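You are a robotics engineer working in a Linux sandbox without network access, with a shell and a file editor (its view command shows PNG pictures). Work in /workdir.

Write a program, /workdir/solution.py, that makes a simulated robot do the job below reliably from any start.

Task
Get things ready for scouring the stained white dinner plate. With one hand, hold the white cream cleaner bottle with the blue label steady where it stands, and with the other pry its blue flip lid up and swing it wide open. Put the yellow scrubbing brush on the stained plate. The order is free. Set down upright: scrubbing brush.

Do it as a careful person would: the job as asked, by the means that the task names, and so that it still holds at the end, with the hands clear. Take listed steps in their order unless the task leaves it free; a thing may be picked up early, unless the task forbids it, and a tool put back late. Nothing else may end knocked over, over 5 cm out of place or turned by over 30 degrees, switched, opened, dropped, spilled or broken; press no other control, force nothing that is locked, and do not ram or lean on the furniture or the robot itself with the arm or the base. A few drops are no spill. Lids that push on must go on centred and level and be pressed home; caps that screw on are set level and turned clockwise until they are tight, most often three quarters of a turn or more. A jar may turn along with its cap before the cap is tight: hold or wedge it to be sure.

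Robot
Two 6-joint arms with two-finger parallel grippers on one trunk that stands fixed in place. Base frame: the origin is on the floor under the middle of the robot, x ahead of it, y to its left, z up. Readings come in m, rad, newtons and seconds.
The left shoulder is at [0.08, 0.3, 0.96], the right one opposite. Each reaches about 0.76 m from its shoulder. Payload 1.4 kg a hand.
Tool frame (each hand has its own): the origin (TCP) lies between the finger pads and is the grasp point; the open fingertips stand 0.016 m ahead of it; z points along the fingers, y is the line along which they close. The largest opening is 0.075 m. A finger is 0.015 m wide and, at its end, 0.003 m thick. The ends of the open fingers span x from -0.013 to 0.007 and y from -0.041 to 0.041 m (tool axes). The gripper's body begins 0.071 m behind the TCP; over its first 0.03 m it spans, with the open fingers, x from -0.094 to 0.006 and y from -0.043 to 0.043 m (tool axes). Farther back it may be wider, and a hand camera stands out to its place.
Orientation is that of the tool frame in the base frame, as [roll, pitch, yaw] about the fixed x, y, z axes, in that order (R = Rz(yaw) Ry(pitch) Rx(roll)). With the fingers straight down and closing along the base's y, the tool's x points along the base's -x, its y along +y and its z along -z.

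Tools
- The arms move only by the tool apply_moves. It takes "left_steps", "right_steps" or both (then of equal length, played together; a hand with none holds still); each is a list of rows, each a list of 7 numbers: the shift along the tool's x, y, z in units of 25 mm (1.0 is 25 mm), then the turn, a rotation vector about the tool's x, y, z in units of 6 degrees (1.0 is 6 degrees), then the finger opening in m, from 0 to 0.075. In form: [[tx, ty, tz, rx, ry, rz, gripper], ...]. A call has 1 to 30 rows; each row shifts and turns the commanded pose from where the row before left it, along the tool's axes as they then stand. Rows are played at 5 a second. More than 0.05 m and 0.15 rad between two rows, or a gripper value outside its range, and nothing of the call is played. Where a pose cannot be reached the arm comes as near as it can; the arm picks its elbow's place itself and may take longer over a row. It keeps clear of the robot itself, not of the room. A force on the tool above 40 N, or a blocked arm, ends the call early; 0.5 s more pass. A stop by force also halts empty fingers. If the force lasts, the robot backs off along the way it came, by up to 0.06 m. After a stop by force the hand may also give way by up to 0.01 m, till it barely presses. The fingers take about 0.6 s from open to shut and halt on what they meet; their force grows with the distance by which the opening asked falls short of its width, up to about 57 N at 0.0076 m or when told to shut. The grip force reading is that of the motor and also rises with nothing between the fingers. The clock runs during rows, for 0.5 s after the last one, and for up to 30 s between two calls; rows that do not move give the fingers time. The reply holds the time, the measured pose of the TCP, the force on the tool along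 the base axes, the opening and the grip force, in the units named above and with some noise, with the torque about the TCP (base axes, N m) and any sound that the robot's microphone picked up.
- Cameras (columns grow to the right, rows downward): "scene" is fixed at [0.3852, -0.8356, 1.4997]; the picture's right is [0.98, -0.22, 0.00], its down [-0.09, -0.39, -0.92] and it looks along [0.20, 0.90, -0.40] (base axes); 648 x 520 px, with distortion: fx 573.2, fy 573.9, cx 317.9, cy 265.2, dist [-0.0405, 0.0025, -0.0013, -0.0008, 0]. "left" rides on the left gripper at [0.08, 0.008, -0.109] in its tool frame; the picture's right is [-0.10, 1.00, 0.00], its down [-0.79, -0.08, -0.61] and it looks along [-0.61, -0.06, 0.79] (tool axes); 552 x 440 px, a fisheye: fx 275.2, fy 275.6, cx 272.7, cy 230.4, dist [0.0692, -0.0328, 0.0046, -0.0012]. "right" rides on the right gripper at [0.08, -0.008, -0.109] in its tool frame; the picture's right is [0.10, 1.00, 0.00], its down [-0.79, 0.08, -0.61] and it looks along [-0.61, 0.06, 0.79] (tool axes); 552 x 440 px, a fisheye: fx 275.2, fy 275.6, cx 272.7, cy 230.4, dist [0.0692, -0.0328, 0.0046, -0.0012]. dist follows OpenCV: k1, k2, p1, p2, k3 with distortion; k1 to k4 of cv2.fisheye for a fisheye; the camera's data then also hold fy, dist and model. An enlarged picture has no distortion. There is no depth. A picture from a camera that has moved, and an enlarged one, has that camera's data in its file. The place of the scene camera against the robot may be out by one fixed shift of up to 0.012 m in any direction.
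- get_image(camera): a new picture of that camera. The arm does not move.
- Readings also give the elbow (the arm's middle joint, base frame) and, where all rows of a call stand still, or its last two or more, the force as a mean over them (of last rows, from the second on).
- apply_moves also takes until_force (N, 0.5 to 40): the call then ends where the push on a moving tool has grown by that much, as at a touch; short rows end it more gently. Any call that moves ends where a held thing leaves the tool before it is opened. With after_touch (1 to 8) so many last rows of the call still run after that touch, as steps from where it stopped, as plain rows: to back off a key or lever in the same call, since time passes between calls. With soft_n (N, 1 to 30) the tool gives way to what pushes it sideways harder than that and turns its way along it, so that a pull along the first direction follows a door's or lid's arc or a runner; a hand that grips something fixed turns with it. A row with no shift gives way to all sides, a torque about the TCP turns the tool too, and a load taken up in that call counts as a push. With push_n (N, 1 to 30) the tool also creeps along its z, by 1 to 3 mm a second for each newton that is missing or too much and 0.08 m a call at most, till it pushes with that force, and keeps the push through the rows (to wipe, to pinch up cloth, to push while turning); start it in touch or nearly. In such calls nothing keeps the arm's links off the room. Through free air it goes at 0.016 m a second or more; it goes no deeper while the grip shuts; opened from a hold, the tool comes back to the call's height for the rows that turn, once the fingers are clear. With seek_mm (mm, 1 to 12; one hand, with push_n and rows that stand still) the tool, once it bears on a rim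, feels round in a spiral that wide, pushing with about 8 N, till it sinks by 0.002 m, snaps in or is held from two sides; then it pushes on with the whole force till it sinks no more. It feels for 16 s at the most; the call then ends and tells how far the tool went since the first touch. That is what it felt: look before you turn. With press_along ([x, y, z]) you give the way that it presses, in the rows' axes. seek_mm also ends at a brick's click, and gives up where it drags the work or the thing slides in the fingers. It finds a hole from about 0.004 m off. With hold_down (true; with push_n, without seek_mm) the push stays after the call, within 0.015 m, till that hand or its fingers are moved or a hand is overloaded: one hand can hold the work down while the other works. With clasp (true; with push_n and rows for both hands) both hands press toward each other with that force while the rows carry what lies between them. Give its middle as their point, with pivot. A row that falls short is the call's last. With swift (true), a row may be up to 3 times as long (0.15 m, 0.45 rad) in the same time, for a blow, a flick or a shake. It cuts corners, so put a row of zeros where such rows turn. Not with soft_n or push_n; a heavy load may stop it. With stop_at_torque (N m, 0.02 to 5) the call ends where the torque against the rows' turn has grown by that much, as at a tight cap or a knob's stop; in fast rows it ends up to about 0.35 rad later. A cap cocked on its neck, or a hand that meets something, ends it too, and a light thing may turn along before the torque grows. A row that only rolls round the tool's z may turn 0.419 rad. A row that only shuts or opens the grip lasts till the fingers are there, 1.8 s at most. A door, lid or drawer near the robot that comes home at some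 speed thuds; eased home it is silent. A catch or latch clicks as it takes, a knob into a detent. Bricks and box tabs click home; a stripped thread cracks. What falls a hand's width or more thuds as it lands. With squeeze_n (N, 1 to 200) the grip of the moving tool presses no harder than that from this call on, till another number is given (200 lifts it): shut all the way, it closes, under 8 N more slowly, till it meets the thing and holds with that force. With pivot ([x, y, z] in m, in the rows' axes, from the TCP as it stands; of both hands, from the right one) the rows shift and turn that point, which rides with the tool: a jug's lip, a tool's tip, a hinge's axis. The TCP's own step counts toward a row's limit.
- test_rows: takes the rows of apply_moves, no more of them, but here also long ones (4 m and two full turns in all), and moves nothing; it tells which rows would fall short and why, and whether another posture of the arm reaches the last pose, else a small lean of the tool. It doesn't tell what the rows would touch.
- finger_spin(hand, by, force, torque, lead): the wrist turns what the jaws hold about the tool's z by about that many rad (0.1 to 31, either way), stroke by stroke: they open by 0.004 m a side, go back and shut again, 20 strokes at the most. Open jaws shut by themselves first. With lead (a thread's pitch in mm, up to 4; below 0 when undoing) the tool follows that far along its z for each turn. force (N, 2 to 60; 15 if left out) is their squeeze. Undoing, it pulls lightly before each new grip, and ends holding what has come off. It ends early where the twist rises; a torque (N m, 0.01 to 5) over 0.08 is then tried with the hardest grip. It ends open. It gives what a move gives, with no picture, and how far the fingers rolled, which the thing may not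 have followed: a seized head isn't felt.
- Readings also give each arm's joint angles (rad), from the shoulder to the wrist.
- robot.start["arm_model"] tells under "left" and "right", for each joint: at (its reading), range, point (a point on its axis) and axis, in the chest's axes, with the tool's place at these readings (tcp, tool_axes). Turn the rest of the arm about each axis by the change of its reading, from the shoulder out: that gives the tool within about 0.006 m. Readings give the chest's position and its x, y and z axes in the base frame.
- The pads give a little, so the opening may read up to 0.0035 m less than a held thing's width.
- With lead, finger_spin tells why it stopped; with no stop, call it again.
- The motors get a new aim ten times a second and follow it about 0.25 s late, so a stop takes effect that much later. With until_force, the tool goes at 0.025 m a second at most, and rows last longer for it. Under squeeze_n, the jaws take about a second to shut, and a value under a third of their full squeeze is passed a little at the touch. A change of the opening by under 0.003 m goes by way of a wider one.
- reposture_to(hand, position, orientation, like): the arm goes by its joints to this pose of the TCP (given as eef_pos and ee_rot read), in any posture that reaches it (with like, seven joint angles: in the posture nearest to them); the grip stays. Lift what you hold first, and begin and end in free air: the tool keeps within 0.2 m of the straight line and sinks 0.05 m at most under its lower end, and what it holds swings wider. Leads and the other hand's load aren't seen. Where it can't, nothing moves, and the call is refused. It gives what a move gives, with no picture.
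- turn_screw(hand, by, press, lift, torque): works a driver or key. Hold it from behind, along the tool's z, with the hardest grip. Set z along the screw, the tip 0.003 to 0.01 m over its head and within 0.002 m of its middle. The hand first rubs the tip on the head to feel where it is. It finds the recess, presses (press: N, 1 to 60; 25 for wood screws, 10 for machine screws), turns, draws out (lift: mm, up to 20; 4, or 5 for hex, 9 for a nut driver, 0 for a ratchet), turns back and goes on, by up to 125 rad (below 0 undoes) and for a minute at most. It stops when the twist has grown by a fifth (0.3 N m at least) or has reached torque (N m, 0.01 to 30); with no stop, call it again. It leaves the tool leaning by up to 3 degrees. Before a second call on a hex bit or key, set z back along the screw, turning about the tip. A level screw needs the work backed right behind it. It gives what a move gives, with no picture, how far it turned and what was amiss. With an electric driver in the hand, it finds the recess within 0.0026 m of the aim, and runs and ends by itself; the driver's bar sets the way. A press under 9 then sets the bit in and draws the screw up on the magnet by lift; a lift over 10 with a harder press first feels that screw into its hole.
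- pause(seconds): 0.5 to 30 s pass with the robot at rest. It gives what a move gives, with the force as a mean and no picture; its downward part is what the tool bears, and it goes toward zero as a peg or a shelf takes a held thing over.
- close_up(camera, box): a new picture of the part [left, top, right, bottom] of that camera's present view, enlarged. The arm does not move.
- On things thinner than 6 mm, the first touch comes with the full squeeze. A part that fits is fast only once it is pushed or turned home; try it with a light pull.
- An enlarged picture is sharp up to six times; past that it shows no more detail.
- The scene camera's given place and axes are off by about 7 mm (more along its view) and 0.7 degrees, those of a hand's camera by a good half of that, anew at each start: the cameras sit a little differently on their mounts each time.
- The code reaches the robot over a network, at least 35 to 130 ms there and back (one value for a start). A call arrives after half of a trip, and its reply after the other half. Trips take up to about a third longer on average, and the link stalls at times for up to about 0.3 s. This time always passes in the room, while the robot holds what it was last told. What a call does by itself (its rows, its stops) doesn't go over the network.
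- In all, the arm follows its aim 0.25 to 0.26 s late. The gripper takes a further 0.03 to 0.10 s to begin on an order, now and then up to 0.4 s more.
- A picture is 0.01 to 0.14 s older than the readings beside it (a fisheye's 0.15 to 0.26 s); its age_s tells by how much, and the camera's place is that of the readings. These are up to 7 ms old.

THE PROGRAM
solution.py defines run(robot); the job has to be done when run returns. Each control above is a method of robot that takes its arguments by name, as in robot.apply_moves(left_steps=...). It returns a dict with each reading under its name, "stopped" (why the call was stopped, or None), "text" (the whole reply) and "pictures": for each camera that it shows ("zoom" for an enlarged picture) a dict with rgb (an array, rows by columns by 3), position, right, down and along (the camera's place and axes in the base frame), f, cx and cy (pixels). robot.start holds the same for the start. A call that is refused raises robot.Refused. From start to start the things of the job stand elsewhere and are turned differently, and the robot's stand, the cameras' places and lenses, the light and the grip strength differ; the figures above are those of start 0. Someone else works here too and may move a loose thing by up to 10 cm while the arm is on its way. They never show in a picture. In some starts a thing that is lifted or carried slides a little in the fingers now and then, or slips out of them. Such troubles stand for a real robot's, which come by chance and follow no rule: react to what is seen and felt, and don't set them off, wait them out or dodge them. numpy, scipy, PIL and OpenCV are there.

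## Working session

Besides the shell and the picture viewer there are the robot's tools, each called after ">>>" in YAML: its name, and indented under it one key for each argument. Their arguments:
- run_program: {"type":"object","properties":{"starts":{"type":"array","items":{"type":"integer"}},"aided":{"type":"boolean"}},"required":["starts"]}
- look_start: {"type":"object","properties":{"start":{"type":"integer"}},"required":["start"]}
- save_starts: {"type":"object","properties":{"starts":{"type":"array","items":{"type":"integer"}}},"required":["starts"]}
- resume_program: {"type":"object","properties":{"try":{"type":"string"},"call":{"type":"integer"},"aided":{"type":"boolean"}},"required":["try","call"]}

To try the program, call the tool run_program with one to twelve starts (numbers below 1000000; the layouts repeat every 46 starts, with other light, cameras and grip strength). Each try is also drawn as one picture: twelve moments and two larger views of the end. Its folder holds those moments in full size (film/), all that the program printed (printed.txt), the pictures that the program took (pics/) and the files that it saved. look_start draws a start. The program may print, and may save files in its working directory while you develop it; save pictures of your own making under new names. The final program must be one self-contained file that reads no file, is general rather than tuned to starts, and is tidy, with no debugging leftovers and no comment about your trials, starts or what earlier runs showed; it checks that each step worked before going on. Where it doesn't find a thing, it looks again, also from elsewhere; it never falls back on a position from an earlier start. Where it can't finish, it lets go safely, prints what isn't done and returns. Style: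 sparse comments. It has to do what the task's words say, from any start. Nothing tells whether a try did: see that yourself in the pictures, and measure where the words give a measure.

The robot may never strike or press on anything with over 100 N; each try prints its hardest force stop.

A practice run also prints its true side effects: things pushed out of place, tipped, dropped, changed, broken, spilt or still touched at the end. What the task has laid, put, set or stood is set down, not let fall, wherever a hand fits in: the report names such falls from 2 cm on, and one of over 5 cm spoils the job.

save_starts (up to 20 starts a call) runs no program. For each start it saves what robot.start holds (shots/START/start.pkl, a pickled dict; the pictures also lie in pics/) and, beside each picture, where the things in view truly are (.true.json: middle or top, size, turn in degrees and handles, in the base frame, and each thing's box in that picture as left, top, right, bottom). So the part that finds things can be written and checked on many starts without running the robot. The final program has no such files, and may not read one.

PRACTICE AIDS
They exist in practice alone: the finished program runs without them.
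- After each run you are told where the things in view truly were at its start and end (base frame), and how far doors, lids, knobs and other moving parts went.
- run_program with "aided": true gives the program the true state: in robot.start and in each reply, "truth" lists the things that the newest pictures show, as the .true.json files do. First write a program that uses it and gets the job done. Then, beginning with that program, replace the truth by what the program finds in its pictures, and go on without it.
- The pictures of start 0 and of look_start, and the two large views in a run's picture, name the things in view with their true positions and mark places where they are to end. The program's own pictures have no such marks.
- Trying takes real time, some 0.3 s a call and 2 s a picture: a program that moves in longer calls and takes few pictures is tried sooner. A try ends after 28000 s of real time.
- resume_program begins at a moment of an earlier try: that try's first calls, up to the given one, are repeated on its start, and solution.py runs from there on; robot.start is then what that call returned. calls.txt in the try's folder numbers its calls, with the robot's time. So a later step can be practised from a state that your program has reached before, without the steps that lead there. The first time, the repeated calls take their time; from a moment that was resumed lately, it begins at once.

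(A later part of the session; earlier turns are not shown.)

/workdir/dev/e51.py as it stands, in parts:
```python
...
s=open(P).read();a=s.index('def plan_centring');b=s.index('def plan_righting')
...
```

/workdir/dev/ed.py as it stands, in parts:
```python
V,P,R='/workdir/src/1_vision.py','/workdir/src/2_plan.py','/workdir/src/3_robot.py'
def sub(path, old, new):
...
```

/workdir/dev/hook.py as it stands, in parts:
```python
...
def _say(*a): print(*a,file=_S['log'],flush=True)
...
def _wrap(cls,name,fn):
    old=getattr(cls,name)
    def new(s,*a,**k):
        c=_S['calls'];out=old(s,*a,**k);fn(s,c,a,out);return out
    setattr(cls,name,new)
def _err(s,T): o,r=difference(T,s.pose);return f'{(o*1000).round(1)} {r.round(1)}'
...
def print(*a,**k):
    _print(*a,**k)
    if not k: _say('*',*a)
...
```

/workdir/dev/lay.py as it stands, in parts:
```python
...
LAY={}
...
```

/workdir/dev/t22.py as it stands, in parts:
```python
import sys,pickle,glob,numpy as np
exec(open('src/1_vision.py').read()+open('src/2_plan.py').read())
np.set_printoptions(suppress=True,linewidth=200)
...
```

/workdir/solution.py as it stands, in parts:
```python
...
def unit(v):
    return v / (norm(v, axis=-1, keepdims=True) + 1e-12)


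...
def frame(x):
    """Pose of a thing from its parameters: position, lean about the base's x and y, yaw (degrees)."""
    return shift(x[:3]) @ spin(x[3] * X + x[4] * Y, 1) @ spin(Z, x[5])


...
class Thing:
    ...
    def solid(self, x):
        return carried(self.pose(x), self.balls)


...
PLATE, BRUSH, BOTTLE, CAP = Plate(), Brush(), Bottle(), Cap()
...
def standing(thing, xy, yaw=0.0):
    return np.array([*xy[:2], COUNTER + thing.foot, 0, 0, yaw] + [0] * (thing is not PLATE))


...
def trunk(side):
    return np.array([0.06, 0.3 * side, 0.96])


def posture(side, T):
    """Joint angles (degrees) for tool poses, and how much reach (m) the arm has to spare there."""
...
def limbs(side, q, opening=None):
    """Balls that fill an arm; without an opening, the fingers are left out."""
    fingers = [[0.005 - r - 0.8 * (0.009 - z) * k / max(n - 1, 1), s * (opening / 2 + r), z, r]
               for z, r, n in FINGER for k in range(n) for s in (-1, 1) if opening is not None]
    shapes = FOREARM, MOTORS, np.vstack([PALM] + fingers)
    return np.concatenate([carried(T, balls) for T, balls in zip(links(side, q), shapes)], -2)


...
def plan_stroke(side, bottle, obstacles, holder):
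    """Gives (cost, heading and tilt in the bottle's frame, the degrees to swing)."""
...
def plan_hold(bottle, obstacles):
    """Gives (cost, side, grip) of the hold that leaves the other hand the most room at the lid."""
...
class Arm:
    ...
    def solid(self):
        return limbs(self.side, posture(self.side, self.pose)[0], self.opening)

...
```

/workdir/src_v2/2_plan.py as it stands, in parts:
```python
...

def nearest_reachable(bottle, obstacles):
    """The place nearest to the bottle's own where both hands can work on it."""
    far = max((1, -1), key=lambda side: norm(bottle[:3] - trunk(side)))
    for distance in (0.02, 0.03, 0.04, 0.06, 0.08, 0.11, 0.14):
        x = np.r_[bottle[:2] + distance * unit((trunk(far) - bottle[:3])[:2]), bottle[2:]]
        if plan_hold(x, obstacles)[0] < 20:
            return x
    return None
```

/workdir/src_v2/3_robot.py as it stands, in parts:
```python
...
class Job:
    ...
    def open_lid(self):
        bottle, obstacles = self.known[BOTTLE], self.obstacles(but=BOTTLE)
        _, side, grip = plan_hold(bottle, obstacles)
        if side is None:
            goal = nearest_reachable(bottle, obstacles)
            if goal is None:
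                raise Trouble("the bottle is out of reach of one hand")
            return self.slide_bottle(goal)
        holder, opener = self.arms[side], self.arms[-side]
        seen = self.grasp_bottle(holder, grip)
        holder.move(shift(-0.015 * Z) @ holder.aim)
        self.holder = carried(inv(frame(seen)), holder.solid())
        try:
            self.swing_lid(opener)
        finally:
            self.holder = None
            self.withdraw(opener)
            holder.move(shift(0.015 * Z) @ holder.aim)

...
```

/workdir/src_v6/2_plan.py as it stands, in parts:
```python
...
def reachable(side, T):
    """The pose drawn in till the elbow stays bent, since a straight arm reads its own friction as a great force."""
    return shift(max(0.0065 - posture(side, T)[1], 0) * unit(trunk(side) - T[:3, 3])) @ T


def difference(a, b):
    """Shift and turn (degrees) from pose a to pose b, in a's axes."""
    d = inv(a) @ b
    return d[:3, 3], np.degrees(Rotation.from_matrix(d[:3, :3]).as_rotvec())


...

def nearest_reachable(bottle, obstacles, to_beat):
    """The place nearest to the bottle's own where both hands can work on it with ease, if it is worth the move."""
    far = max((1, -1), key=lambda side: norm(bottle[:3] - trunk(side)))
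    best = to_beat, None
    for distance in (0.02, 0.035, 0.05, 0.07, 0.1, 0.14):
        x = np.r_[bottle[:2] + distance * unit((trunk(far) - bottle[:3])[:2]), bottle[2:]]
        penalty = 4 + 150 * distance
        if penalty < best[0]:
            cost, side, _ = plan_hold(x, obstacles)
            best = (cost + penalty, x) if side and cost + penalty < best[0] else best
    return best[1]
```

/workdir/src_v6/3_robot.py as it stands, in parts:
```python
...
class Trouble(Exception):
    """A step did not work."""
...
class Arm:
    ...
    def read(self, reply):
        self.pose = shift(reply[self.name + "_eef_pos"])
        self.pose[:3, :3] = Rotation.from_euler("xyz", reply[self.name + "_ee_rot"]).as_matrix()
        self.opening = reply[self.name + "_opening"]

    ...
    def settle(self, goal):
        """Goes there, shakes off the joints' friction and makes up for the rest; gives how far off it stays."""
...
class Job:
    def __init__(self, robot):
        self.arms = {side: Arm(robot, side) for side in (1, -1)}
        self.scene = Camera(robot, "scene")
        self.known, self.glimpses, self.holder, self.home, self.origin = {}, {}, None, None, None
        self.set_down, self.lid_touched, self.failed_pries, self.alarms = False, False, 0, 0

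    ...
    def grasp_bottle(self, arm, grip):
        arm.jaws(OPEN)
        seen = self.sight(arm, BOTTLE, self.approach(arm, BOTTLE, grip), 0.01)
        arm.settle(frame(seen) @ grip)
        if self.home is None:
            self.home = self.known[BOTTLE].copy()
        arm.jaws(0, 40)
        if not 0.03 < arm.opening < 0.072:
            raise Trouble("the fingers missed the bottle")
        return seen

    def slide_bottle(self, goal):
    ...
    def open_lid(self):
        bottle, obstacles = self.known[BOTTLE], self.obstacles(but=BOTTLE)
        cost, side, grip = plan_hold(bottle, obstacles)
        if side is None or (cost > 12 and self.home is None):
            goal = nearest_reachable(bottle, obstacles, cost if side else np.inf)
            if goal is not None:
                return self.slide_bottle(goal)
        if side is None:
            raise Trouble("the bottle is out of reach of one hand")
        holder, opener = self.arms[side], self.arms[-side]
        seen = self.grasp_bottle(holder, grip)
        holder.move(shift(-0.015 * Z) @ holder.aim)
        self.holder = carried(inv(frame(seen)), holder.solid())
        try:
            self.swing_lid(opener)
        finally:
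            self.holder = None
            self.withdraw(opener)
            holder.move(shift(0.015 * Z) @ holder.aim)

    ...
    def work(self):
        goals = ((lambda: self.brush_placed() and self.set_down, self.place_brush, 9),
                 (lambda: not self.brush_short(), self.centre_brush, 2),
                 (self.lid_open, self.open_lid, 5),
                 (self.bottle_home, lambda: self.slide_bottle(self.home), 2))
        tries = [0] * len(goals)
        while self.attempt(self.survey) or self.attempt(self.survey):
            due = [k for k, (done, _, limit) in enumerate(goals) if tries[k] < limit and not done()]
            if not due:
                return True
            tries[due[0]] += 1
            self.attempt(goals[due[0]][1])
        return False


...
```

```bash
cd /workdir && sed -n 1,260p solution.py
```

```text
"""Sets the scrubbing brush on the stained plate, then holds the cream cleaner and opens its flip lid."""
import copy
from collections import namedtuple
from itertools import product

import cv2
import numpy as np
from numpy.linalg import inv, norm
from scipy.ndimage import gaussian_filter1d, map_coordinates
from scipy.spatial.distance import cdist
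from scipy.spatial.transform import Rotation

X, Y, Z = np.eye(3)
COUNTER = 0.90


def unit(v):
    return v / (norm(v, axis=-1, keepdims=True) + 1e-12)


def wrap(degrees):
    return (degrees + 180) % 360 - 180


def azimuth(v):
    return np.degrees(np.arctan2(v[1], v[0]))


def shift(offset):
    T = np.tile(np.eye(4), np.shape(offset)[:-1] + (1, 1))
    T[..., :3, 3] = offset
    return T


def spin(axis, degrees):
    T = np.tile(np.eye(4), np.shape(degrees) + (1, 1))
    turns = np.multiply.outer(np.radians(np.ravel(degrees)), axis)
    T[..., :3, :3] = Rotation.from_rotvec(turns).as_matrix().reshape(np.shape(degrees) + (3, 3))
    return T


def along(axis, lengths):
    return shift(np.multiply.outer(lengths, axis))


def apply(T, points):
    return np.atleast_2d(points) @ np.swapaxes(T[..., :3, :3], -1, -2) + T[..., None, :3, 3]


def carried(T, balls):
    centres = apply(T, balls[:, :3])
    return np.concatenate([centres, np.broadcast_to(balls[:, 3:], centres.shape[:-1] + (1,))], -1)


def frame(x):
    """Pose of a thing from its parameters: position, lean about the base's x and y, yaw (degrees)."""
    return shift(x[:3]) @ spin(x[3] * X + x[4] * Y, 1) @ spin(Z, x[5])


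# ---------------------------------------------------------------- pictures

class View:
    def __init__(self, picture, offset=0.0):
        self.rgb = cv2.GaussianBlur(picture["rgb"].astype(np.float32), (0, 0), 0.8)
        self.size = np.array(self.rgb.shape[1::-1])
        self.pos = np.array(picture["position"], float) + offset
        u, _, v = np.linalg.svd(np.array([picture["right"], picture["down"], picture["along"]], float))
        self.axes = u @ v
        self.f = np.array([picture["f"], picture.get("fy", picture["f"])])
        self.c = np.array([picture["cx"], picture["cy"]])
        self.fisheye = picture.get("model") == "fisheye"
        self.k = list(picture.get("dist", []))[:4 if self.fisheye else 2]
        self.clear = np.ones(self.rgb.shape[:2], np.float32)

    def hide(self, balls, target):
        """Leaves out the pixels covered by those of the balls that are nearer than the target."""
        centres = balls[:, :3] - self.pos
        tangent = norm(centres, axis=1) ** 2 - balls[:, 3] ** 2
        near = (tangent > 0) & (norm(centres[:, :2], axis=1) < norm((target - self.pos)[:2]))
        rays = self.ray(np.stack(np.meshgrid(*(np.arange(1.5, n, 4) for n in self.size)), -1))
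        free = (rays @ centres[near].T < np.sqrt(tangent[near])).all(-1)
        self.clear = cv2.resize(free.astype(np.float32), tuple(self.size))
        return self

    def moved(self, T):
        view = copy.copy(self)
        view.pos, view.axes = apply(T, self.pos)[0], self.axes @ T[:3, :3].T
        return view

    def gain(self, t):
        return np.polyval(self.k[::-1] + [1], np.minimum(t * t, 2.5))

    def project(self, points):
        d = (points - self.pos) @ self.axes.T
        r = np.hypot(d[..., 0], d[..., 1]) + 1e-12
        t = np.arctan2(r, d[..., 2]) if self.fisheye else r / np.maximum(d[..., 2], 0.01)
        return d[..., :2] * (t * self.gain(t) / r)[..., None] * self.f + self.c

    def ray(self, uv):
        m = (uv - self.c) / self.f
        t = r = norm(m, axis=-1, keepdims=True) + 1e-12
        for _ in range(8):
            t = r / self.gain(t)
        t = t if self.fisheye else np.arctan(t)
        return np.concatenate([m / r * np.sin(t), np.cos(t)], -1) @ self.axes

    def scale(self, point):
        """Pixels per metre at a point."""
        side = unit(np.cross(point - self.pos, self.axes[1]))
        return norm(self.project(point + 1e-3 * side) - self.project(point)) * 1e3

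    def inside(self, uv, margin=0):
        return np.all((uv >= margin) & (uv <= self.size - 1 - margin), -1)

    def box(self, points, margin):
        """Left, top, right and bottom of the pixels within a margin (m) of the points."""
        uv, r = self.project(np.atleast_2d(points)), max(margin * self.scale(np.atleast_2d(points).mean(0)), 12)
        corners = np.clip(uv.min(0) - r, 0, self.size - 24), np.clip(uv.max(0) + r, 24, self.size)
        return np.hstack(corners).astype(int).tolist()


def sample(image, uv):
    if image.ndim == 3:
        return np.stack([sample(image[..., k], uv) for k in range(image.shape[2])], -1)
    return map_coordinates(image, [uv[..., 1], uv[..., 0]], order=1, mode="nearest")


def shrink(image, size):
    return cv2.resize(image, tuple(size), interpolation=cv2.INTER_AREA)


def ramp(x, low, high):
    return np.clip((x - low) / (high - low), 0, 1)


def blue(rgb):
    r, b = np.maximum(rgb[..., 0], 0.75 * rgb[..., 1]), rgb[..., 2]
    grey = (abs(b - r) < 0.15 * r) & (r > 50)
    if grey.any():
        b = b * np.median(r[grey] / b[grey])
    return ramp((b - r) / (b + r + 30), 0.05, 0.17)


def yellow(rgb):
    r, g, b = rgb[..., 0], rgb[..., 1], rgb[..., 2]
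    warm = np.minimum(r, g)
    return ramp((warm - b) / (warm + b + 40), 0.10, 0.24) * ramp(r / (g + 1), 0.92, 1.0) * ramp(warm, 35, 60)


def china(rgb):
    """White, or the yellow of a brush that stands on it."""
    low, high = rgb.min(-1), rgb.max(-1)
    white = ramp(low / np.percentile(low[::4, ::4], 98), 0.35, 0.6) * ramp(low / (high + 1), 0.55, 0.7)
    return np.maximum(white, 0.6 * yellow(rgb))


class Silhouette:
    """A thing's coloured convex parts in a picture, less the blinds that hide them."""

    def __init__(self, view, thing, x):
        parts, blinds = thing.visible(apply(inv(frame(x)), view.pos)[0])
        self.view, self.vertices = view, np.vstack(parts + blinds)
        self.blind = np.arange(len(parts + blinds)) >= len(parts)
        self.points = thing.placed(x, self.vertices)
        self.uv = np.clip(view.project(self.points), -9000, 9000).astype(np.float32)
        ends = np.cumsum([0] + [len(part) for part in parts + blinds])
        self.hulls = [a + cv2.convexHull(self.uv[a:b], returnPoints=False)[:, 0] for a, b in zip(ends, ends[1:])]

    def mask(self, size):
        mask = np.zeros(2 * size[::-1], np.uint8)
        for hull, blind in zip(self.hulls, self.blind):
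            corners = (self.uv[hull] + 0.5) * 2 * size / self.view.size - 0.5
            cv2.fillConvexPoly(mask, np.round(corners * 16).astype(np.int32), 0 if blind else 255, shift=4)
        return shrink(mask, size).astype(np.float32) / 255

    def outline(self, gap):
        """Samples along the edge, a gap (m) apart: two vertices, the share of the second and the outward normal."""
        i, j = np.hstack(self.hulls), np.hstack([np.roll(hull, -1) for hull in self.hulls])
        owner = np.repeat(np.arange(len(self.hulls)), [len(hull) for hull in self.hulls])
        edge = self.uv[j] - self.uv[i]
        length = norm(self.points[j] - self.points[i], axis=1) + 1e-9
        run = np.cumsum(length)
        at = np.arange(gap / 2, run[-1], gap)
        e = np.searchsorted(run, at)
        share, normal = np.c_[1 - (run[e] - at) / length[e]], unit(edge[e, ::-1] * [1, -1])
        probe = self.view.project(self.points[i[e]] * (1 - share) + self.points[j[e]] * share) + 0.3 * normal
        q = probe[:, None] - self.uv[i]
        firsts = np.searchsorted(owner, np.arange(len(self.hulls)))
        within = np.minimum.reduceat(edge[:, 0] * q[..., 1] - edge[:, 1] * q[..., 0], firsts, 1) > 0
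        blind = self.blind[owner[e]]
        keep = (within.any(1) == blind) & ~within[:, self.blind].any(1)
        keep &= self.view.inside(probe, 4) & (sample(self.view.clear, probe) > 0.5)
        return i[e][keep], j[e][keep], share[keep], np.where(blind[:, None], -normal, normal)[keep]


def search(view, tone, thing, guesses, radius):
    """Slides the silhouette of each guess over the picture; gives (overlap, parameters), the best first."""
    found, maps = [], {}
    for x in guesses:
        middle = apply(frame(x), thing.middle)[0]
        px = view.scale(middle)
        step = max(1, int(px * thing.grain))
        size, r = view.size // step, int(radius * px / step) + 1
        if step not in maps:
            maps[step] = [shrink(tone * view.clear, size), shrink(1 - view.clear, size)]
        mask = Silhouette(view, thing, x).mask(size)
        if mask.sum() < 20:
            continue
        u, v, w, h = cv2.boundingRect((mask > 0).astype(np.uint8))
        rim = int(0.02 * px / step) + 1
        mask = np.pad(mask[v:v + h, u:u + w], rim)
        around = cv2.dilate(mask, np.ones((2 * rim + 1, 2 * rim + 1))) - mask
        shown, hidden = (np.pad(m, r + rim)[v:v + h + 2 * (r + rim), u:u + w + 2 * (r + rim)] for m in maps[step])
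        inner, outer, lost = (cv2.matchTemplate(image, template, cv2.TM_CCORR)
                              for image, template in ((shown, mask), (shown, around), (hidden, mask)))
        _, overlap, _, at = cv2.minMaxLoc(inner / (mask.sum() + outer - 0.8 * lost))
        ray = view.ray(view.project(middle) + (np.array(at) - r) * view.size / size)
        moved = view.pos + ray * norm(middle - view.pos) - middle
        found.append((overlap, np.r_[x[:3] + moved, x[3:]]))
    return sorted(found, key=lambda item: -item[0])


def fit(view, tone, thing, prior, spread, reaches, start=None):
    """Pulls the silhouette onto the picture's edges; gives the share of it that matches and the parameters."""
    x, spread, match = np.array(prior if start is None else start, float), np.array(spread, float), 0.0
    px = view.scale(apply(frame(x), thing.middle)[0])
    for reach in np.maximum(np.array(reaches) * px, 2.5):
        shape = Silhouette(view, thing, x)
        i, j, share, normal = shape.outline(thing.grain)
        if len(i) < 12:
            return 0.0, x

        def pixels(y):
            points = thing.placed(y, shape.vertices)
            return view.project(points[i] * (1 - share) + points[j] * share)

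        uv = pixels(x)
        t, dt = np.linspace(-2 * reach, 2 * reach, 41, retstep=True)
        line = uv[:, None] + t[:, None] * normal[:, None]
        if reach > max(0.0025 * px, 2.5):
            edge = np.maximum(-gaussian_filter1d(sample(tone, line), 1.2, axis=1, order=1), 0)
        else:
            slope = gaussian_filter1d(np.sqrt(sample(view.rgb, line) + 4), 1.2, axis=1, order=1)
            slope = norm(slope, axis=2) / dt
            sides = sample(tone, uv[:, None] + np.c_[[-2, -1, 1, 2]] * (0.001 * px + 1.5) * normal[:, None])
            edge = slope / (slope + 0.5) * ramp(sides[:, :2].max(1) - sides[:, 2:].min(1), 0, 0.4)[:, None]
        k = np.argmax((edge * np.exp(-0.3 * (t / reach) ** 2))[:, 1:-1], 1) + 1
        a, b, c = (edge[np.arange(len(k)), k + d] for d in (-1, 0, 1))
        offset = t[k] + dt * np.clip(0.5 * (a - c) / (a - 2 * b + c - 1e-9), -1, 1)
        weight = ramp(b / (np.percentile(b, 75) + 1e-6), 0.15, 0.6)
        jac = np.stack([((pixels(x + 0.01 * d) - uv) * normal).sum(1) * 100 for d in np.diag(spread)], 1)
        noise, move = max(0.8, reach / 4), np.zeros(len(x))
        for n in range(8):
            miss = (offset - jac @ move) / noise / (1 + 3 / (1 + n))
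            weighted = jac.T * weight / (1 + miss ** 2) ** 2 / noise ** 2 * min(1, 60 / len(i))
            move = np.linalg.solve(weighted @ jac + np.eye(len(x)), weighted @ offset + (prior - x) / spread)
        x = x + move * spread
        match = np.mean((weight > 0) & (abs(offset - jac @ move) < 1 + 0.0004 * px))
    return match, x
```

```bash
cd /workdir && sed -n 260,395p solution.py; cat dev/hook.py; cat dev/lay.py | head -40; ls shots | tr '\n' ' '
```

```text
# ---------------------------------------------------------------- the things, as convex parts

def ring(radius, z, n=40):
    a = np.linspace(0, 2 * np.pi, n, endpoint=False)
    return np.column_stack([np.column_stack([np.cos(a), np.sin(a)]) * radius, np.full(n, z)])


class Thing:
    farthest, foot = 1.0, 0.0
    least, likely, sure = 0.3, 0.45, 0.62  # qualities of a fit: to follow it, to accept it, to look no further

    def visible(self, eye):
        return self.parts, []

    def stances(self, x):
        """The ways it may rest there, each with the doubt that it must overcome."""
        return [(x, 0)]

    def whole(self, view, x):
        """Whether the view shows the part that tells it from other things of its colour."""
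        return True

    def pose(self, x):
        return frame(x)

    def placed(self, x, vertices):
        return apply(self.pose(x), vertices)

    def corners(self, x):
        return self.placed(x, np.vstack(self.parts))

    def solid(self, x):
        return carried(self.pose(x), self.balls)


class Plate(Thing):
    name, colour, middle, grain, yaws = "plate", staticmethod(china), 0.02 * Z, 0.005, [0]
    parts = [np.vstack([ring(0.135, 0.024), ring(0.135, 0.021), ring(0.08, 0.0)])]
    balls = np.array([[*p, 0.014] for p in np.vstack([ring(0.122, 0.012, 36), ring(0.095, 0.006, 24)])])


class Brush(Thing):
    """The origin lies under its middle and x runs toward its point. A seventh parameter is its roll."""
    name, colour, middle, grain = "brush", staticmethod(yellow), 0.04 * Z, 0.003
    yaws, farthest, least, sure = range(0, 360, 15), 0.9, 0.5, 0.75
    fallen, propped = 105.5, 80  # its roll with the handle on the counter and on the plate's rim
    bar, block = np.array([-0.0096, 0, 0.0743]), np.array([-0.005, 0.012, 0.018])
    balls = np.array([[x, 0, z, r] for x in np.linspace(-0.055, 0.05, 5) for z, r in ((0.025, 0.032), (0.066, 0.019))])

    def __init__(self):
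        plan = np.array([[-81.6, 17], [-76.6, 23.2], [37.6, 31.6], [53.6, 28.6], [78.6, 8.3], [81.6, 4]])
        plan = np.vstack([plan, plan * [1, -1]])
        inner = plan - 2.4 * unit(plan * [0.2, 1])
        layers = ((inner, 23.3), (plan, 25.7), (plan, 33.3), (inner, 35.7))
        block = np.vstack([np.column_stack([edge, np.full(len(edge), z)]) for edge, z in layers])
        path = np.array([[-65.7, 35.7], [-66.7, 59.9], [-61.5, 70], [-51.7, 74.3],
                         [32.5, 74.3], [42.3, 70], [49.9, 59.9], [54.3, 35.7]])
        way = unit(np.diff(path, axis=0))
        way = unit(np.vstack([way[:1], way[1:] + way[:-1], way[-1:]]))
        c, s = ring(1, 0, 12).T[:2]
        cuts = [np.column_stack([p[0] - 9.7 * d[1] * c, 14.4 * s, p[1] + 9.7 * d[0] * c]) for p, d in zip(path, way)]
        self.parts = [part / 1000 for part in [block] + [np.vstack(pair) for pair in zip(cuts, cuts[1:])]]

    def stances(self, x):
        rolls = (0, 0), (self.fallen, 0.05), (-self.fallen, 0.05), (self.propped, 0.08), (-self.propped, 0.08)
        return [(np.r_[x[:6], roll], doubt) for roll, doubt in rolls]

    def upright(self, x):
        return abs(x[6]) < 30

    def pose(self, x):
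        side = x[6] / self.fallen
        return frame(x) @ shift([0, 0.04 * side, 0.037 * abs(side)]) @ spin(Y, -4.6 * abs(side)) @ spin(X, x[6])


class Cap(Thing):
    """The origin is the middle of the seam and the lid's tab faces -y. A seventh parameter is the lid's angle."""
    name, colour, middle, grain = "lid", staticmethod(blue), 0.01 * Z, 0.001
    hinge = np.array([0, 0.020, 0.002])
    lid = np.vstack([ring(0.01955, 0), ring(0.01955, 0.0085), ring(0.019, 0.0099), ring(0.0176, 0.0105)])
    tab = np.array(list(product((-0.006, 0.006), (-0.018, -0.0235), (0.003, 0.005))))
    parts = [lid, tab, np.vstack([ring(0.01955, 0), ring(0.01955, -0.0137)])]
    neck = np.vstack([ring(0.0168, -0.0137), ring(0.0175, -0.03)])
    shoulder = np.vstack([ring(0.017, -0.018), ring([0.0325, 0.0225], -0.042), ring([0.039, 0.0245], -0.056)])

    def swing(self, degrees):
        return shift(self.hinge) @ spin(X, -degrees) @ shift(-self.hinge)

    def visible(self, eye):
        return self.parts[:3], [self.neck, self.shoulder] if eye[2] < -0.0137 else []

    def placed(self, x, vertices):
        n = len(self.lid) + len(self.tab)
        return super().placed(x, np.vstack([apply(self.swing(x[6]), vertices[:n]), vertices[n:]]))


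class Bottle(Cap):
    """The cap with the blue of the front and back labels."""
    name, middle, grain, yaws, farthest = "bottle", -0.08 * Z, 0.002, range(0, 360, 15), 0.85
    foot = 0.205
    balls = np.array([[x, 0, z, 0.025] for x in (-0.017, 0.017) for z in np.linspace(-0.185, -0.06, 6)]
                     + [[0, 0, -0.035, 0.027], [0, 0, -0.003, 0.023]])

    def __init__(self):
        self.parts, self.normals = list(Cap.parts), []
        for side, half, top, bottom in ((-1, 0.0378, -0.071, -0.186), (1, 0.0345, -0.089, -0.180)):
            xs = half * np.array([-1, -0.91, -0.75, -0.45, 0, 0.45, 0.75, 0.91, 1])
            edge = np.column_stack([xs, side * 0.0234 * (1 - abs(xs / 0.04) ** 2.6) ** (1 / 2.6), 0 * xs])
            for k, (a, b) in enumerate(zip(edge, edge[1:])):
                solid = side < 0 or k in (0, 7)
                for band in [(top, bottom)] if solid else [(top, top - 0.01), (bottom + 0.003, bottom)]:
                    self.parts.append(np.array([p + z * Z for p in (a, b) for z in band]))
                    self.normals.append(side * unit(np.cross(Z, b - a)))

    def visible(self, eye):
        cap, blinds = super().visible(eye)
        labels = [part for part, normal in zip(self.parts[3:], self.normals) if unit(eye - part[0]) @ normal > 0.03]
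        return cap + labels, blinds[:1]

    def whole(self, view, x):
        return sample(blue(view.rgb), view.project(apply(frame(x), ring(0.012, -0.006)))).mean() > 0.3


PLATE, BRUSH, BOTTLE, CAP = Plate(), Brush(), Bottle(), Cap()
LID_ANGLES = range(0, 151, 10)


def standing(thing, xy, yaw=0.0):
    return np.array([*xy[:2], COUNTER + thing.foot, 0, 0, yaw] + [0] * (thing is not PLATE))


def turned(x, yaws):
    return [np.r_[x[:5], yaw, x[6:]] for yaw in yaws]



import pickle as _pk, time as _tm
_S=dict(truth={},n=0,calls=0,log=open('dbg.txt','w'))
def _say(*a): print(*a,file=_S['log'],flush=True)
def _tx(thing):
    T=_S['truth']
    if thing.name in('bottle','lid'):
        t=T.get('cream cleaner');l=T.get('cream cleaner flip lid',{})
        return None if t is None else np.array([*t['centre'][:2],t['centre'][2]+0.1025,t['tilt'],0,t['yaw'],l.get('now',0)])
    t=T.get('scrubbing brush' if thing.name=='brush' else 'dinner plate')
    return None if t is None else np.array([*t['centre'][:2],t['foot_top_z'][0],t['tilt'],0,t['yaw']])
def _f(x): return '-' if x is None else '[%.0f %.0f %.0f|%.1f %.1f %.1f'%(*x[:3]*1000,*x[3:6])+('|%.0f]'%x[6] if len(x)>6 else ']')
_locate=locate
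def locate(view,thing,guesses,radius,spread):
    q,x=_locate(view,thing,guesses,radius,spread)
    if thing is not CAP: _log(view,thing,guesses,radius,spread,q,x)
    return q,x
_ll=locate_lid
def locate_lid(view,x0,angles):
    q,x=_ll(view,x0,angles);_log(view,CAP,[x0],list(angles),None,q,x);return q,x
def _log(view,thing,guesses,radius,spread,q,x):
    _S['n']+=1
    im=view.rgb.astype(np.uint8).copy();im[...,1]=np.where(view.clear<.5,np.minimum(im[...,1],215)+40,im[...,1]);S=Silhouette(view,thing,x);i,j,sh,n=S.outline(thing.grain);P=thing.placed(x,S.vertices)
    for u in view.project(P[i]*(1-sh)+P[j]*sh): cv2.circle(im,(int(u[0]*16),int(u[1]*16)),20,(255,0,0),-1,cv2.LINE_AA,4)
    cv2.imwrite('fit%02d.jpg'%_S['n'],im[...,::-1])
    v=copy.copy(view);v.rgb=v.rgb.round().astype(np.uint8);v.clear=v.clear.astype(np.uint8)
    _pk.dump((v.__dict__,type(thing).__name__,guesses,radius,spread,q,x,_tx(thing)),open('fit%02d.pkl'%_S['n'],'wb'))
    _say('fit%02d c%d'%(_S['n'],_S['calls']),type(thing).__name__,'q%.2f'%q,_f(x),'true',_f(_tx(thing)),'S' if norm(view.pos-_S['scene'])<0.05 else 'H',radius if thing is not CAP else '')
class _Spy:
    def __init__(s,r): s._r=r;s.start=r.start;_S['scene']=np.array(r.start.get('pictures',{}).get('scene',{}).get('position',[0.385,-0.836,1.5]));s.Refused=r.Refused
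    def __getattr__(s,k):
        def f(**a):
            r=getattr(s._r,k)(**a);_S['calls']+=1
            for t in r.get('truth',[]): _S['truth'][t['name']]=t
            if r.get('stopped') or any('reach' in n for n in r) or 'sound' in r['text'].lower(): _say('c%d'%_S['calls'],k,r['stopped'],[l[:150] for l in r['text'].split('\n') if 'reach' in l or 'sound' in l.lower()])
            return r
        return f
def _wrap(cls,name,fn):
    old=getattr(cls,name)
    def new(s,*a,**k):
        c=_S['calls'];out=old(s,*a,**k);fn(s,c,a,out);return out
    setattr(cls,name,new)
def _err(s,T): o,r=difference(T,s.pose);return f'{(o*1000).round(1)} {r.round(1)}'
_wrap(Arm,'settle',lambda s,c,a,o:_say('  settle',s.name,(_S['calls']-c)//2,_err(s,a[0]),'stretch',((s.bias@s.aim-s.pose)[:3,3]*1000).round()))
_wrap(Arm,'jaws',lambda s,c,a,o:_say('  c%d jaws'%_S['calls'],s.name,a,s.opening,_err(s,s.aim)) if a[0]==0 or _VERBOSE else 0)
_wrap(Arm,'lower',lambda s,c,a,o:_say('  lower',_S['calls']-c,_err(s,s.aim),s.opening))
_wrap(Arm,'prepare',lambda s,c,a,o:_say('  mount',s.name,(s.camera.error*1000).round(1)))
def _carry(s,*poses):
    z=[]
    for p in poses: _oc(s,p);z.append(round((s.pose-p)[2,3]*1000))
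    _say('  carry',z)
_oc=Arm.carry;Arm.carry=_carry
_Q=[]
def _ql(s,c,a,o): _Q.append((len(a),posture(s.side,s.aim)[0],posture(s.side,s.pose)[0],s.jaw));_pk.dump(_Q,open('q.pkl','wb'))
_wrap(Arm,'move',_ql)
def _ht(G): return 'h%.0f t%.0f r%.0f'%(azimuth(G[:3,2]),np.degrees(np.arcsin(-G[2,2])),np.degrees(np.arcsin(G[2,1]*.99999)))
_pb,_pr,_ph=plan_placing,plan_righting,plan_hold
def _pl(n,p): _say('plan %s %.1f'%(n,p[0]),*((p[1],_ht(p[2]),'w%.0f'%(p[3]*1000),_f(p[4])) if p[1] else ()));return p
def plan_placing(*a): return _pl('brush',_pb(*a))
def plan_righting(*a): return _pl('right',_pr(*a))
def plan_hold(*a):
    p=_ph(*a);_say('plan hold %.1f'%p[0],*((p[1],_ht(p[2]),'z%.0f'%(p[2][2,3]*1000)) if p[1] else ()));return p
_print=print
def print(*a,**k):
    _print(*a,**k)
    if not k: _say('*',*a)
_run=run
def run(robot):
    _run(_Spy(robot))
_pc=plan_centring
def plan_centring(*a): return _pl('centre',_pc(*a))
_wrap(Arm,'slide',lambda s,c,a,o:_say('  slide',_err(s,a[0])))
import json,numpy as np
LAY={}
for s in range(46):
    T={}
    for c in('scene','left','right'):
        for t in json.load(open(f'/workdir/shots/{s}/pics/000_{c}.true.json'))['things']: T.setdefault(t['name'],t)
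    LAY[s]=T
def wrap(a): return (a+180)%360-180
if __name__=='__main__':
  for s,T in LAY.items():
    b=T['cream cleaner'];c=np.array(b['centre']);psi=wrap(b['yaw']-90)
    o=f'{s:2d} B({c[0]:.2f},{c[1]:5.2f}) psi{psi:5.0f}'
    for n,g in(('L',1),('R',-1)):
        d=c[:2]-[0.06,0.3*g];a=np.degrees(np.arctan2(d[1],d[0]));o+=f' {n} d{np.hypot(*d):.2f} r{a:4.0f} al{wrap(a-psi-180):5.0f}'
    r=T['scrubbing brush'];p=T['dinner plate']
    o+=f" br({r['centre'][0]:.2f},{r['centre'][1]:5.2f}) {r['yaw']:4.0f} pl({p['centre'][0]:.2f},{p['centre'][1]:5.2f}) dR{np.hypot(p['centre'][0]-.06,p['centre'][1]+.3):.2f}"
    print(o)
0 1 10 11 12 13 14 15 16 17 18 19 2 20 21 22 23 24 25 26 27 28 29 3 30 31 32 33 34 35 36 37 38 39 4 40 41 42 43 44 45 5 6 7 8 9 
```

```bash
cd /workdir && cat > dev/t61.py <<'E'
import sys,numpy as np
sys.path[:0]=['/workdir','/workdir/dev']
sys.dont_write_bytecode=True
import solution as S
from solution import *
from lay import LAY
from multiprocessing import Pool
def scene(s):
    T=LAY[s];b=T['cream cleaner'];p=T['dinner plate']
    B=standing(BOTTLE,b['centre'],b['yaw']);P=standing(PLATE,p['centre']);R=standing(BRUSH,p['centre'],20);R[2]+=0.008
    return B,np.vstack([PLATE.solid(P),BRUSH.solid(R)])
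def desc(B,ob):
    c,side,g=plan_hold(B,ob)
    if side is None: return 'none'
    q,re=posture(side,frame(B)@g);h=limbs(side,q,0.05)
    st=[plan_stroke(-side,np.r_[B[:6],a],ob,h) for a in (0,60,112)]
    return '%.1f side%d z%.0f spare%.0f | '%(c,side,g[2,3]*1000,re*1000)+' '.join('%.1f/%d'%(s[0],s[3]) for s in st)
def one(s):
    B,ob=scene(s);far=max((1,-1),key=lambda side:norm(B[:3]-trunk(side)))
    o=f'{s:2d} B{B[:2].round(3)} yaw{B[5]:.0f} far{far} d{norm((B[:3]-trunk(far))[:2]):.3f}  '+desc(B,ob)
    if s in (7,27,33):
        for d in (0.01,0.02,0.03,0.04,0.05,0.06,0.07,0.1):
            x=np.r_[B[:2]+d*unit((trunk(far)-B[:3])[:2]),B[2:]];o+=f'\n      {d} '+desc(x,ob)
    return o
if __name__=='__main__':
    with Pool(6) as P:
        for o in P.imap(one,range(46)): print(o,flush=True)
E
OMP_NUM_THREADS=1 OPENBLAS_NUM_THREADS=1 timeout 570 python dev/t61.py
```

```text
 0 B[0.458 0.198] yaw-83 far-1 d0.638  1.7 side-1 z-107 spare49 | 0.7/36 0.3/36 0.6/36
 1 B[0.497 0.098] yaw26 far-1 d0.591  1.4 side-1 z-89 spare168 | 0.5/36 0.1/36 0.4/36
 2 B[0.592 0.163] yaw71 far-1 d0.705  1.4 side-1 z-89 spare38 | 0.5/36 0.1/36 0.3/36
 3 B[0.498 0.051] yaw23 far-1 d0.561  1.4 side-1 z-89 spare196 | 0.5/36 0.1/36 0.4/36
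 4 B[0.602 0.1  ] yaw18 far-1 d0.674  3.1 side-1 z-107 spare72 | 1.7/36 0.8/36 1.0/24
 5 B[0.522 0.207] yaw86 far-1 d0.686  1.3 side-1 z-89 spare38 | 0.4/36 0.1/36 0.3/36
 6 B[0.564 0.151] yaw169 far-1 d0.676  5.7 side1 z-107 spare221 | 3.8/24 1.6/24 1.2/24
 7 B[0.62  0.137] yaw-43 far-1 d0.710  15.9 side-1 z-34 spare10 | 6.5/24 3.6/24 3.7/24
      0.01 15.0 side1 z-107 spare137 | 2.9/24 3.5/12 17.1/12
      0.02 8.5 side1 z-107 spare144 | 2.5/24 2.9/12 5.5/12
      0.03 7.3 side1 z-107 spare164 | 3.0/24 2.8/12 4.8/12
      0.04 6.6 side1 z-107 spare170 | 2.6/24 2.7/12 4.1/12
      0.05 5.9 side1 z-107 spare176 | 2.5/24 2.2/24 3.5/12
      0.06 5.1 side1 z-107 spare182 | 2.1/36 2.0/24 2.9/12
      0.07 4.6 side1 z-107 spare188 | 2.0/36 1.4/24 2.8/12
      0.1 3.6 side1 z-107 spare205 | 1.5/36 1.1/24 1.9/24
 8 B[0.564 0.148] yaw-55 far-1 d0.674  5.8 side1 z-107 spare169 | 2.3/36 2.4/24 3.7/12
 9 B[0.517 0.169] yaw-75 far-1 d0.655  3.4 side-1 z-89 spare30 | 1.1/36 0.4/36 0.4/36
10 B[0.602 0.135] yaw11 far-1 d0.695  4.7 side-1 z-89 spare52 | 2.5/36 1.5/24 1.5/24
11 B[0.43  0.216] yaw111 far-1 d0.635  1.6 side-1 z-89 spare34 | 0.4/36 0.1/36 0.4/36
12 B[0.609 0.203] yaw84 far-1 d0.745  7.1 side-1 z-89 spare5 | 1.0/36 0.5/36 0.9/36
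13 B[0.5   0.199] yaw-76 far-1 d0.665  3.0 side-1 z-89 spare10 | 0.8/36 0.3/36 0.5/36
14 B[0.588 0.196] yaw-145 far-1 d0.724  3.8 side-1 z-107 spare33 | 1.8/36 1.1/24 1.8/24
15 B[0.531 0.028] yaw90 far-1 d0.574  1.6 side-1 z-107 spare72 | 0.7/36 0.2/36 0.4/36
16 B[0.474 0.073] yaw137 far-1 d0.557  1.4 side1 z-89 spare278 | 0.5/36 0.1/36 0.3/36
17 B[0.458 0.106] yaw-31 far-1 d0.569  2.6 side1 z-107 spare292 | 1.2/36 0.6/36 1.1/24
18 B[0.393 0.281] yaw98 far-1 d0.670  1.3 side-1 z-89 spare55 | 0.4/36 0.1/36 0.3/36
19 B[0.407 0.122] yaw13 far-1 d0.546  2.1 side-1 z-107 spare153 | 0.9/36 0.6/36 0.7/36
20 B[0.605 0.04 ] yaw110 far-1 d0.642  1.9 side1 z-89 spare99 | 0.9/36 0.3/36 0.4/36
21 B[0.559 0.11 ] yaw151 far-1 d0.646  2.6 side1 z-107 spare212 | 1.5/36 0.5/36 0.5/36
22 B[0.492 0.198] yaw49 far-1 d0.659  1.3 side-1 z-89 spare113 | 0.4/36 0.1/36 0.3/36
23 B[0.534 0.281] yaw-112 far-1 d0.750  2.5 side-1 z-89 spare15 | 0.8/36 0.3/36 0.5/36
24 B[0.516 0.172] yaw76 far-1 d0.656  1.3 side-1 z-89 spare84 | 0.4/36 0.1/36 0.3/36
25 B[0.621 0.212] yaw84 far-1 d0.760  12.2 side-1 z-34 spare16 | 4.3/24 2.5/24 3.1/24
26 B[0.584 0.143] yaw49 far-1 d0.686  1.4 side-1 z-89 spare84 | 0.5/36 0.1/36 0.3/36
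27 B[0.632 0.268] yaw-62 far-1 d0.806  none
      0.01 none
      0.02 none
      0.03 none
      0.04 19.2 side-1 z-34 spare10 | 6.2/24 3.9/24 4.1/24
      0.05 13.5 side-1 z-34 spare14 | 5.5/24 2.7/24 3.1/24
      0.06 12.8 side-1 z-34 spare24 | 5.3/24 2.7/24 3.1/24
      0.07 11.7 side-1 z-34 spare17 | 4.5/24 2.0/24 2.4/24
      0.1 11.1 side-1 z-34 spare46 | 4.3/36 2.0/36 2.4/24
28 B[0.527 0.098] yaw-103 far-1 d0.614  1.8 side-1 z-107 spare95 | 0.8/36 0.3/36 0.6/36
29 B[0.519 0.079] yaw-21 far-1 d0.595  4.3 side1 z-107 spare235 | 2.0/36 1.1/24 2.3/24
30 B[0.504 0.098] yaw-3 far-1 d0.596  4.3 side-1 z-89 spare105 | 2.1/36 1.3/36 1.7/36
31 B[0.538 0.247] yaw39 far-1 d0.726  1.6 side-1 z-107 spare30 | 0.8/36 0.2/36 0.4/36
32 B[0.491 0.045] yaw126 far-1 d0.552  1.4 side1 z-89 spare240 | 0.5/36 0.1/36 0.3/36
33 B[0.526 0.284] yaw-25 far-1 d0.747  16.4 side-1 z-34 spare15 | 6.6/36 4.9/24 4.6/24
      0.01 15.8 side-1 z-34 spare25 | 6.5/36 4.9/24 4.6/24
      0.02 13.7 side-1 z-34 spare12 | 5.0/36 3.3/36 3.4/36
      0.03 13.1 side-1 z-34 spare22 | 5.0/36 3.3/36 3.4/36
      0.04 13.0 side-1 z-34 spare32 | 5.0/36 3.3/36 3.4/36
      0.05 13.1 side-1 z-34 spare42 | 5.0/36 3.3/36 3.4/36
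      0.06 8.6 side1 z-107 spare279 | 2.7/24 2.9/12 5.4/12
      0.07 7.4 side1 z-107 spare295 | 3.0/24 2.8/12 4.9/12
      0.1 5.4 side1 z-107 spare310 | 2.4/36 1.9/24 3.0/12
34 B[0.588 0.036] yaw-30 far-1 d0.626  5.3 side1 z-107 spare162 | 2.4/24 1.7/24 3.0/12
35 B[ 0.616 -0.005] yaw-10 far1 d0.634  10.2 side1 z-107 spare117 | 4.3/24 3.4/12 4.9/12
36 B[0.588 0.171] yaw68 far-1 d0.708  1.4 side-1 z-89 spare42 | 0.4/36 0.1/36 0.3/36
37 B[ 0.491 -0.065] yaw23 far1 d0.565  1.6 side-1 z-89 spare268 | 0.6/36 0.1/36 0.4/36
38 B[0.627 0.216] yaw0 far-1 d0.767  16.7 side-1 z-32 spare12 | 6.1/24 2.8/36 2.9/24
39 B[0.433 0.152] yaw60 far-1 d0.586  1.3 side-1 z-89 spare179 | 0.4/36 0.1/36 0.3/36
40 B[0.533 0.294] yaw-53 far-1 d0.759  13.5 side-1 z-34 spare17 | 5.0/36 3.5/36 3.6/36
41 B[0.603 0.122] yaw45 far-1 d0.688  1.6 side-1 z-89 spare84 | 0.6/36 0.1/36 0.4/36
42 B[ 0.64  -0.118] yaw-47 far1 d0.715  4.5 side1 z-107 spare40 | 2.2/36 1.2/24 2.5/24
43 B[0.589 0.181] yaw14 far-1 d0.715  4.6 side-1 z-89 spare32 | 2.5/36 1.3/36 1.5/24
44 B[0.512 0.142] yaw-109 far-1 d0.632  1.7 side-1 z-107 spare99 | 0.7/36 0.3/36 0.6/36
45 B[0.553 0.063] yaw147 far-1 d0.612  1.9 side1 z-89 spare216 | 0.9/36 0.3/36 0.4/36
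```

```bash
cd /workdir && cp solution.py dev/final_v6.py && python - <<'E'
import re
p='src/2_plan.py';s=open(p).read()
a=s.index('def nearest_reachable');b=s.index('    return best[1]\n',a)+len('    return best[1]\n')
s=s[:a]+'''def nearest_reachable(bottle, obstacles):
    """The place nearest to the bottle's own where both hands can work on it, if there is one."""
    far = max((1, -1), key=lambda side: norm(bottle[:3] - trunk(side)))
    for distance in (0.02, 0.03, 0.04, 0.05, 0.06, 0.08, 0.1, 0.14):
        x = np.r_[bottle[:2] + distance * unit((trunk(far) - bottle[:3])[:2]), bottle[2:]]
        if plan_hold(x, obstacles)[0] < 20:
            return x
    return None
'''+s[b:]
open(p,'w').write(s)
p='src/3_robot.py';s=open(p).read()
old=s[s.index('        cost, side, grip = plan_hold(bottle, obstacles)\n'):s.index('        holder, opener = self.arms[side], self.arms[-side]')]
s=s.replace(old,'''        _, side, grip = plan_hold(bottle, obstacles)
        if side is None or self.too_far:
            goal, self.too_far = nearest_reachable(bottle, obstacles), False
            if goal is None:
                raise Trouble("the bottle is out of reach of one hand")
            return self.slide_bottle(goal)
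''')
s=s.replace('''        arm.settle(frame(seen) @ grip)
        if self.home is None:''','''        hold = frame(seen) @ grip
        self.too_far = norm(difference(hold, reachable(arm.side, hold))[0]) > 0.01
        if self.too_far:
            raise Trouble(f"the bottle is too far for the {arm.name} hand")
        arm.settle(hold)
        if self.home is None:''')
s=s.replace("self.set_down, self.lid_touched, self.failed_pries, self.alarms = False, False, 0, 0","self.set_down, self.too_far, self.lid_touched, self.failed_pries, self.alarms = False, False, False, 0, 0")
s=s.replace("(self.lid_open, self.open_lid, 5)","(self.lid_open, self.open_lid, 7)")
open(p,'w').write(s)
E
cat > dev/far_hook.py <<'E'
def _gb(s,c,a,o):
    arm,grip=a;T=frame(o)@grip;_say('  hold',arm.name,'spare %.1f'%(1000*posture(arm.side,T)[1]),'seen-known',((o-s.known[BOTTLE])[:3]*1000).round(),'open',arm.opening,_err(arm,T))
_wrap(Job,'grasp_bottle',_gb)
E
bash dev/build.sh 0 dev/far_hook.py; diff <(cat src/[0-9]*.py) dev/final_v6.py; python -c "
for l in (7,33,27): print(l,[l+46*k for k in range(18,24)])"
```

```text
748,749c748,749
< def nearest_reachable(bottle, obstacles):
<     """The place nearest to the bottle's own where both hands can work on it, if there is one."""
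---
> def nearest_reachable(bottle, obstacles, to_beat):
>     """The place nearest to the bottle's own where both hands can work on it with ease, if it is worth the move."""
751c751,752
<     for distance in (0.02, 0.03, 0.04, 0.05, 0.06, 0.08, 0.1, 0.14):
---
>     best = to_beat, None
>     for distance in (0.02, 0.035, 0.05, 0.07, 0.1, 0.14):
753,755c754,758
<         if plan_hold(x, obstacles)[0] < 20:
<             return x
<     return None
---
>         penalty = 4 + 150 * distance
>         if penalty < best[0]:
>             cost, side, _ = plan_hold(x, obstacles)
>             best = (cost + penalty, x) if side and cost + penalty < best[0] else best
>     return best[1]
888c891
<         self.set_down, self.too_far, self.lid_touched, self.failed_pries, self.alarms = False, False, False, 0, 0
---
>         self.set_down, self.lid_touched, self.failed_pries, self.alarms = False, False, 0, 0
1105,1109c1108
<         hold = frame(seen) @ grip
<         self.too_far = norm(difference(hold, reachable(arm.side, hold))[0]) > 0.01
<         if self.too_far:
<             raise Trouble(f"the bottle is too far for the {arm.name} hand")
<         arm.settle(hold)
---
>         arm.settle(frame(seen) @ grip)
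1130,1135c1129,1135
<         _, side, grip = plan_hold(bottle, obstacles)
<         if side is None or self.too_far:
<             goal, self.too_far = nearest_reachable(bottle, obstacles), False
<             if goal is None:
<                 raise Trouble("the bottle is out of reach of one hand")
<             return self.slide_bottle(goal)
---
>         cost, side, grip = plan_hold(bottle, obstacles)
>         if side is None or (cost > 12 and self.home is None):
>             goal = nearest_reachable(bottle, obstacles, cost if side else np.inf)
>             if goal is not None:
>                 return self.slide_bottle(goal)
>         if side is None:
>             raise Trouble("the bottle is out of reach of one hand")
1203c1203
<                  (self.lid_open, self.open_lid, 7),
---
>                  (self.lid_open, self.open_lid, 5),
7 [835, 881, 927, 973, 1019, 1065]
33 [861, 907, 953, 999, 1045, 1091]
27 [855, 901, 947, 993, 1039, 1085]
```

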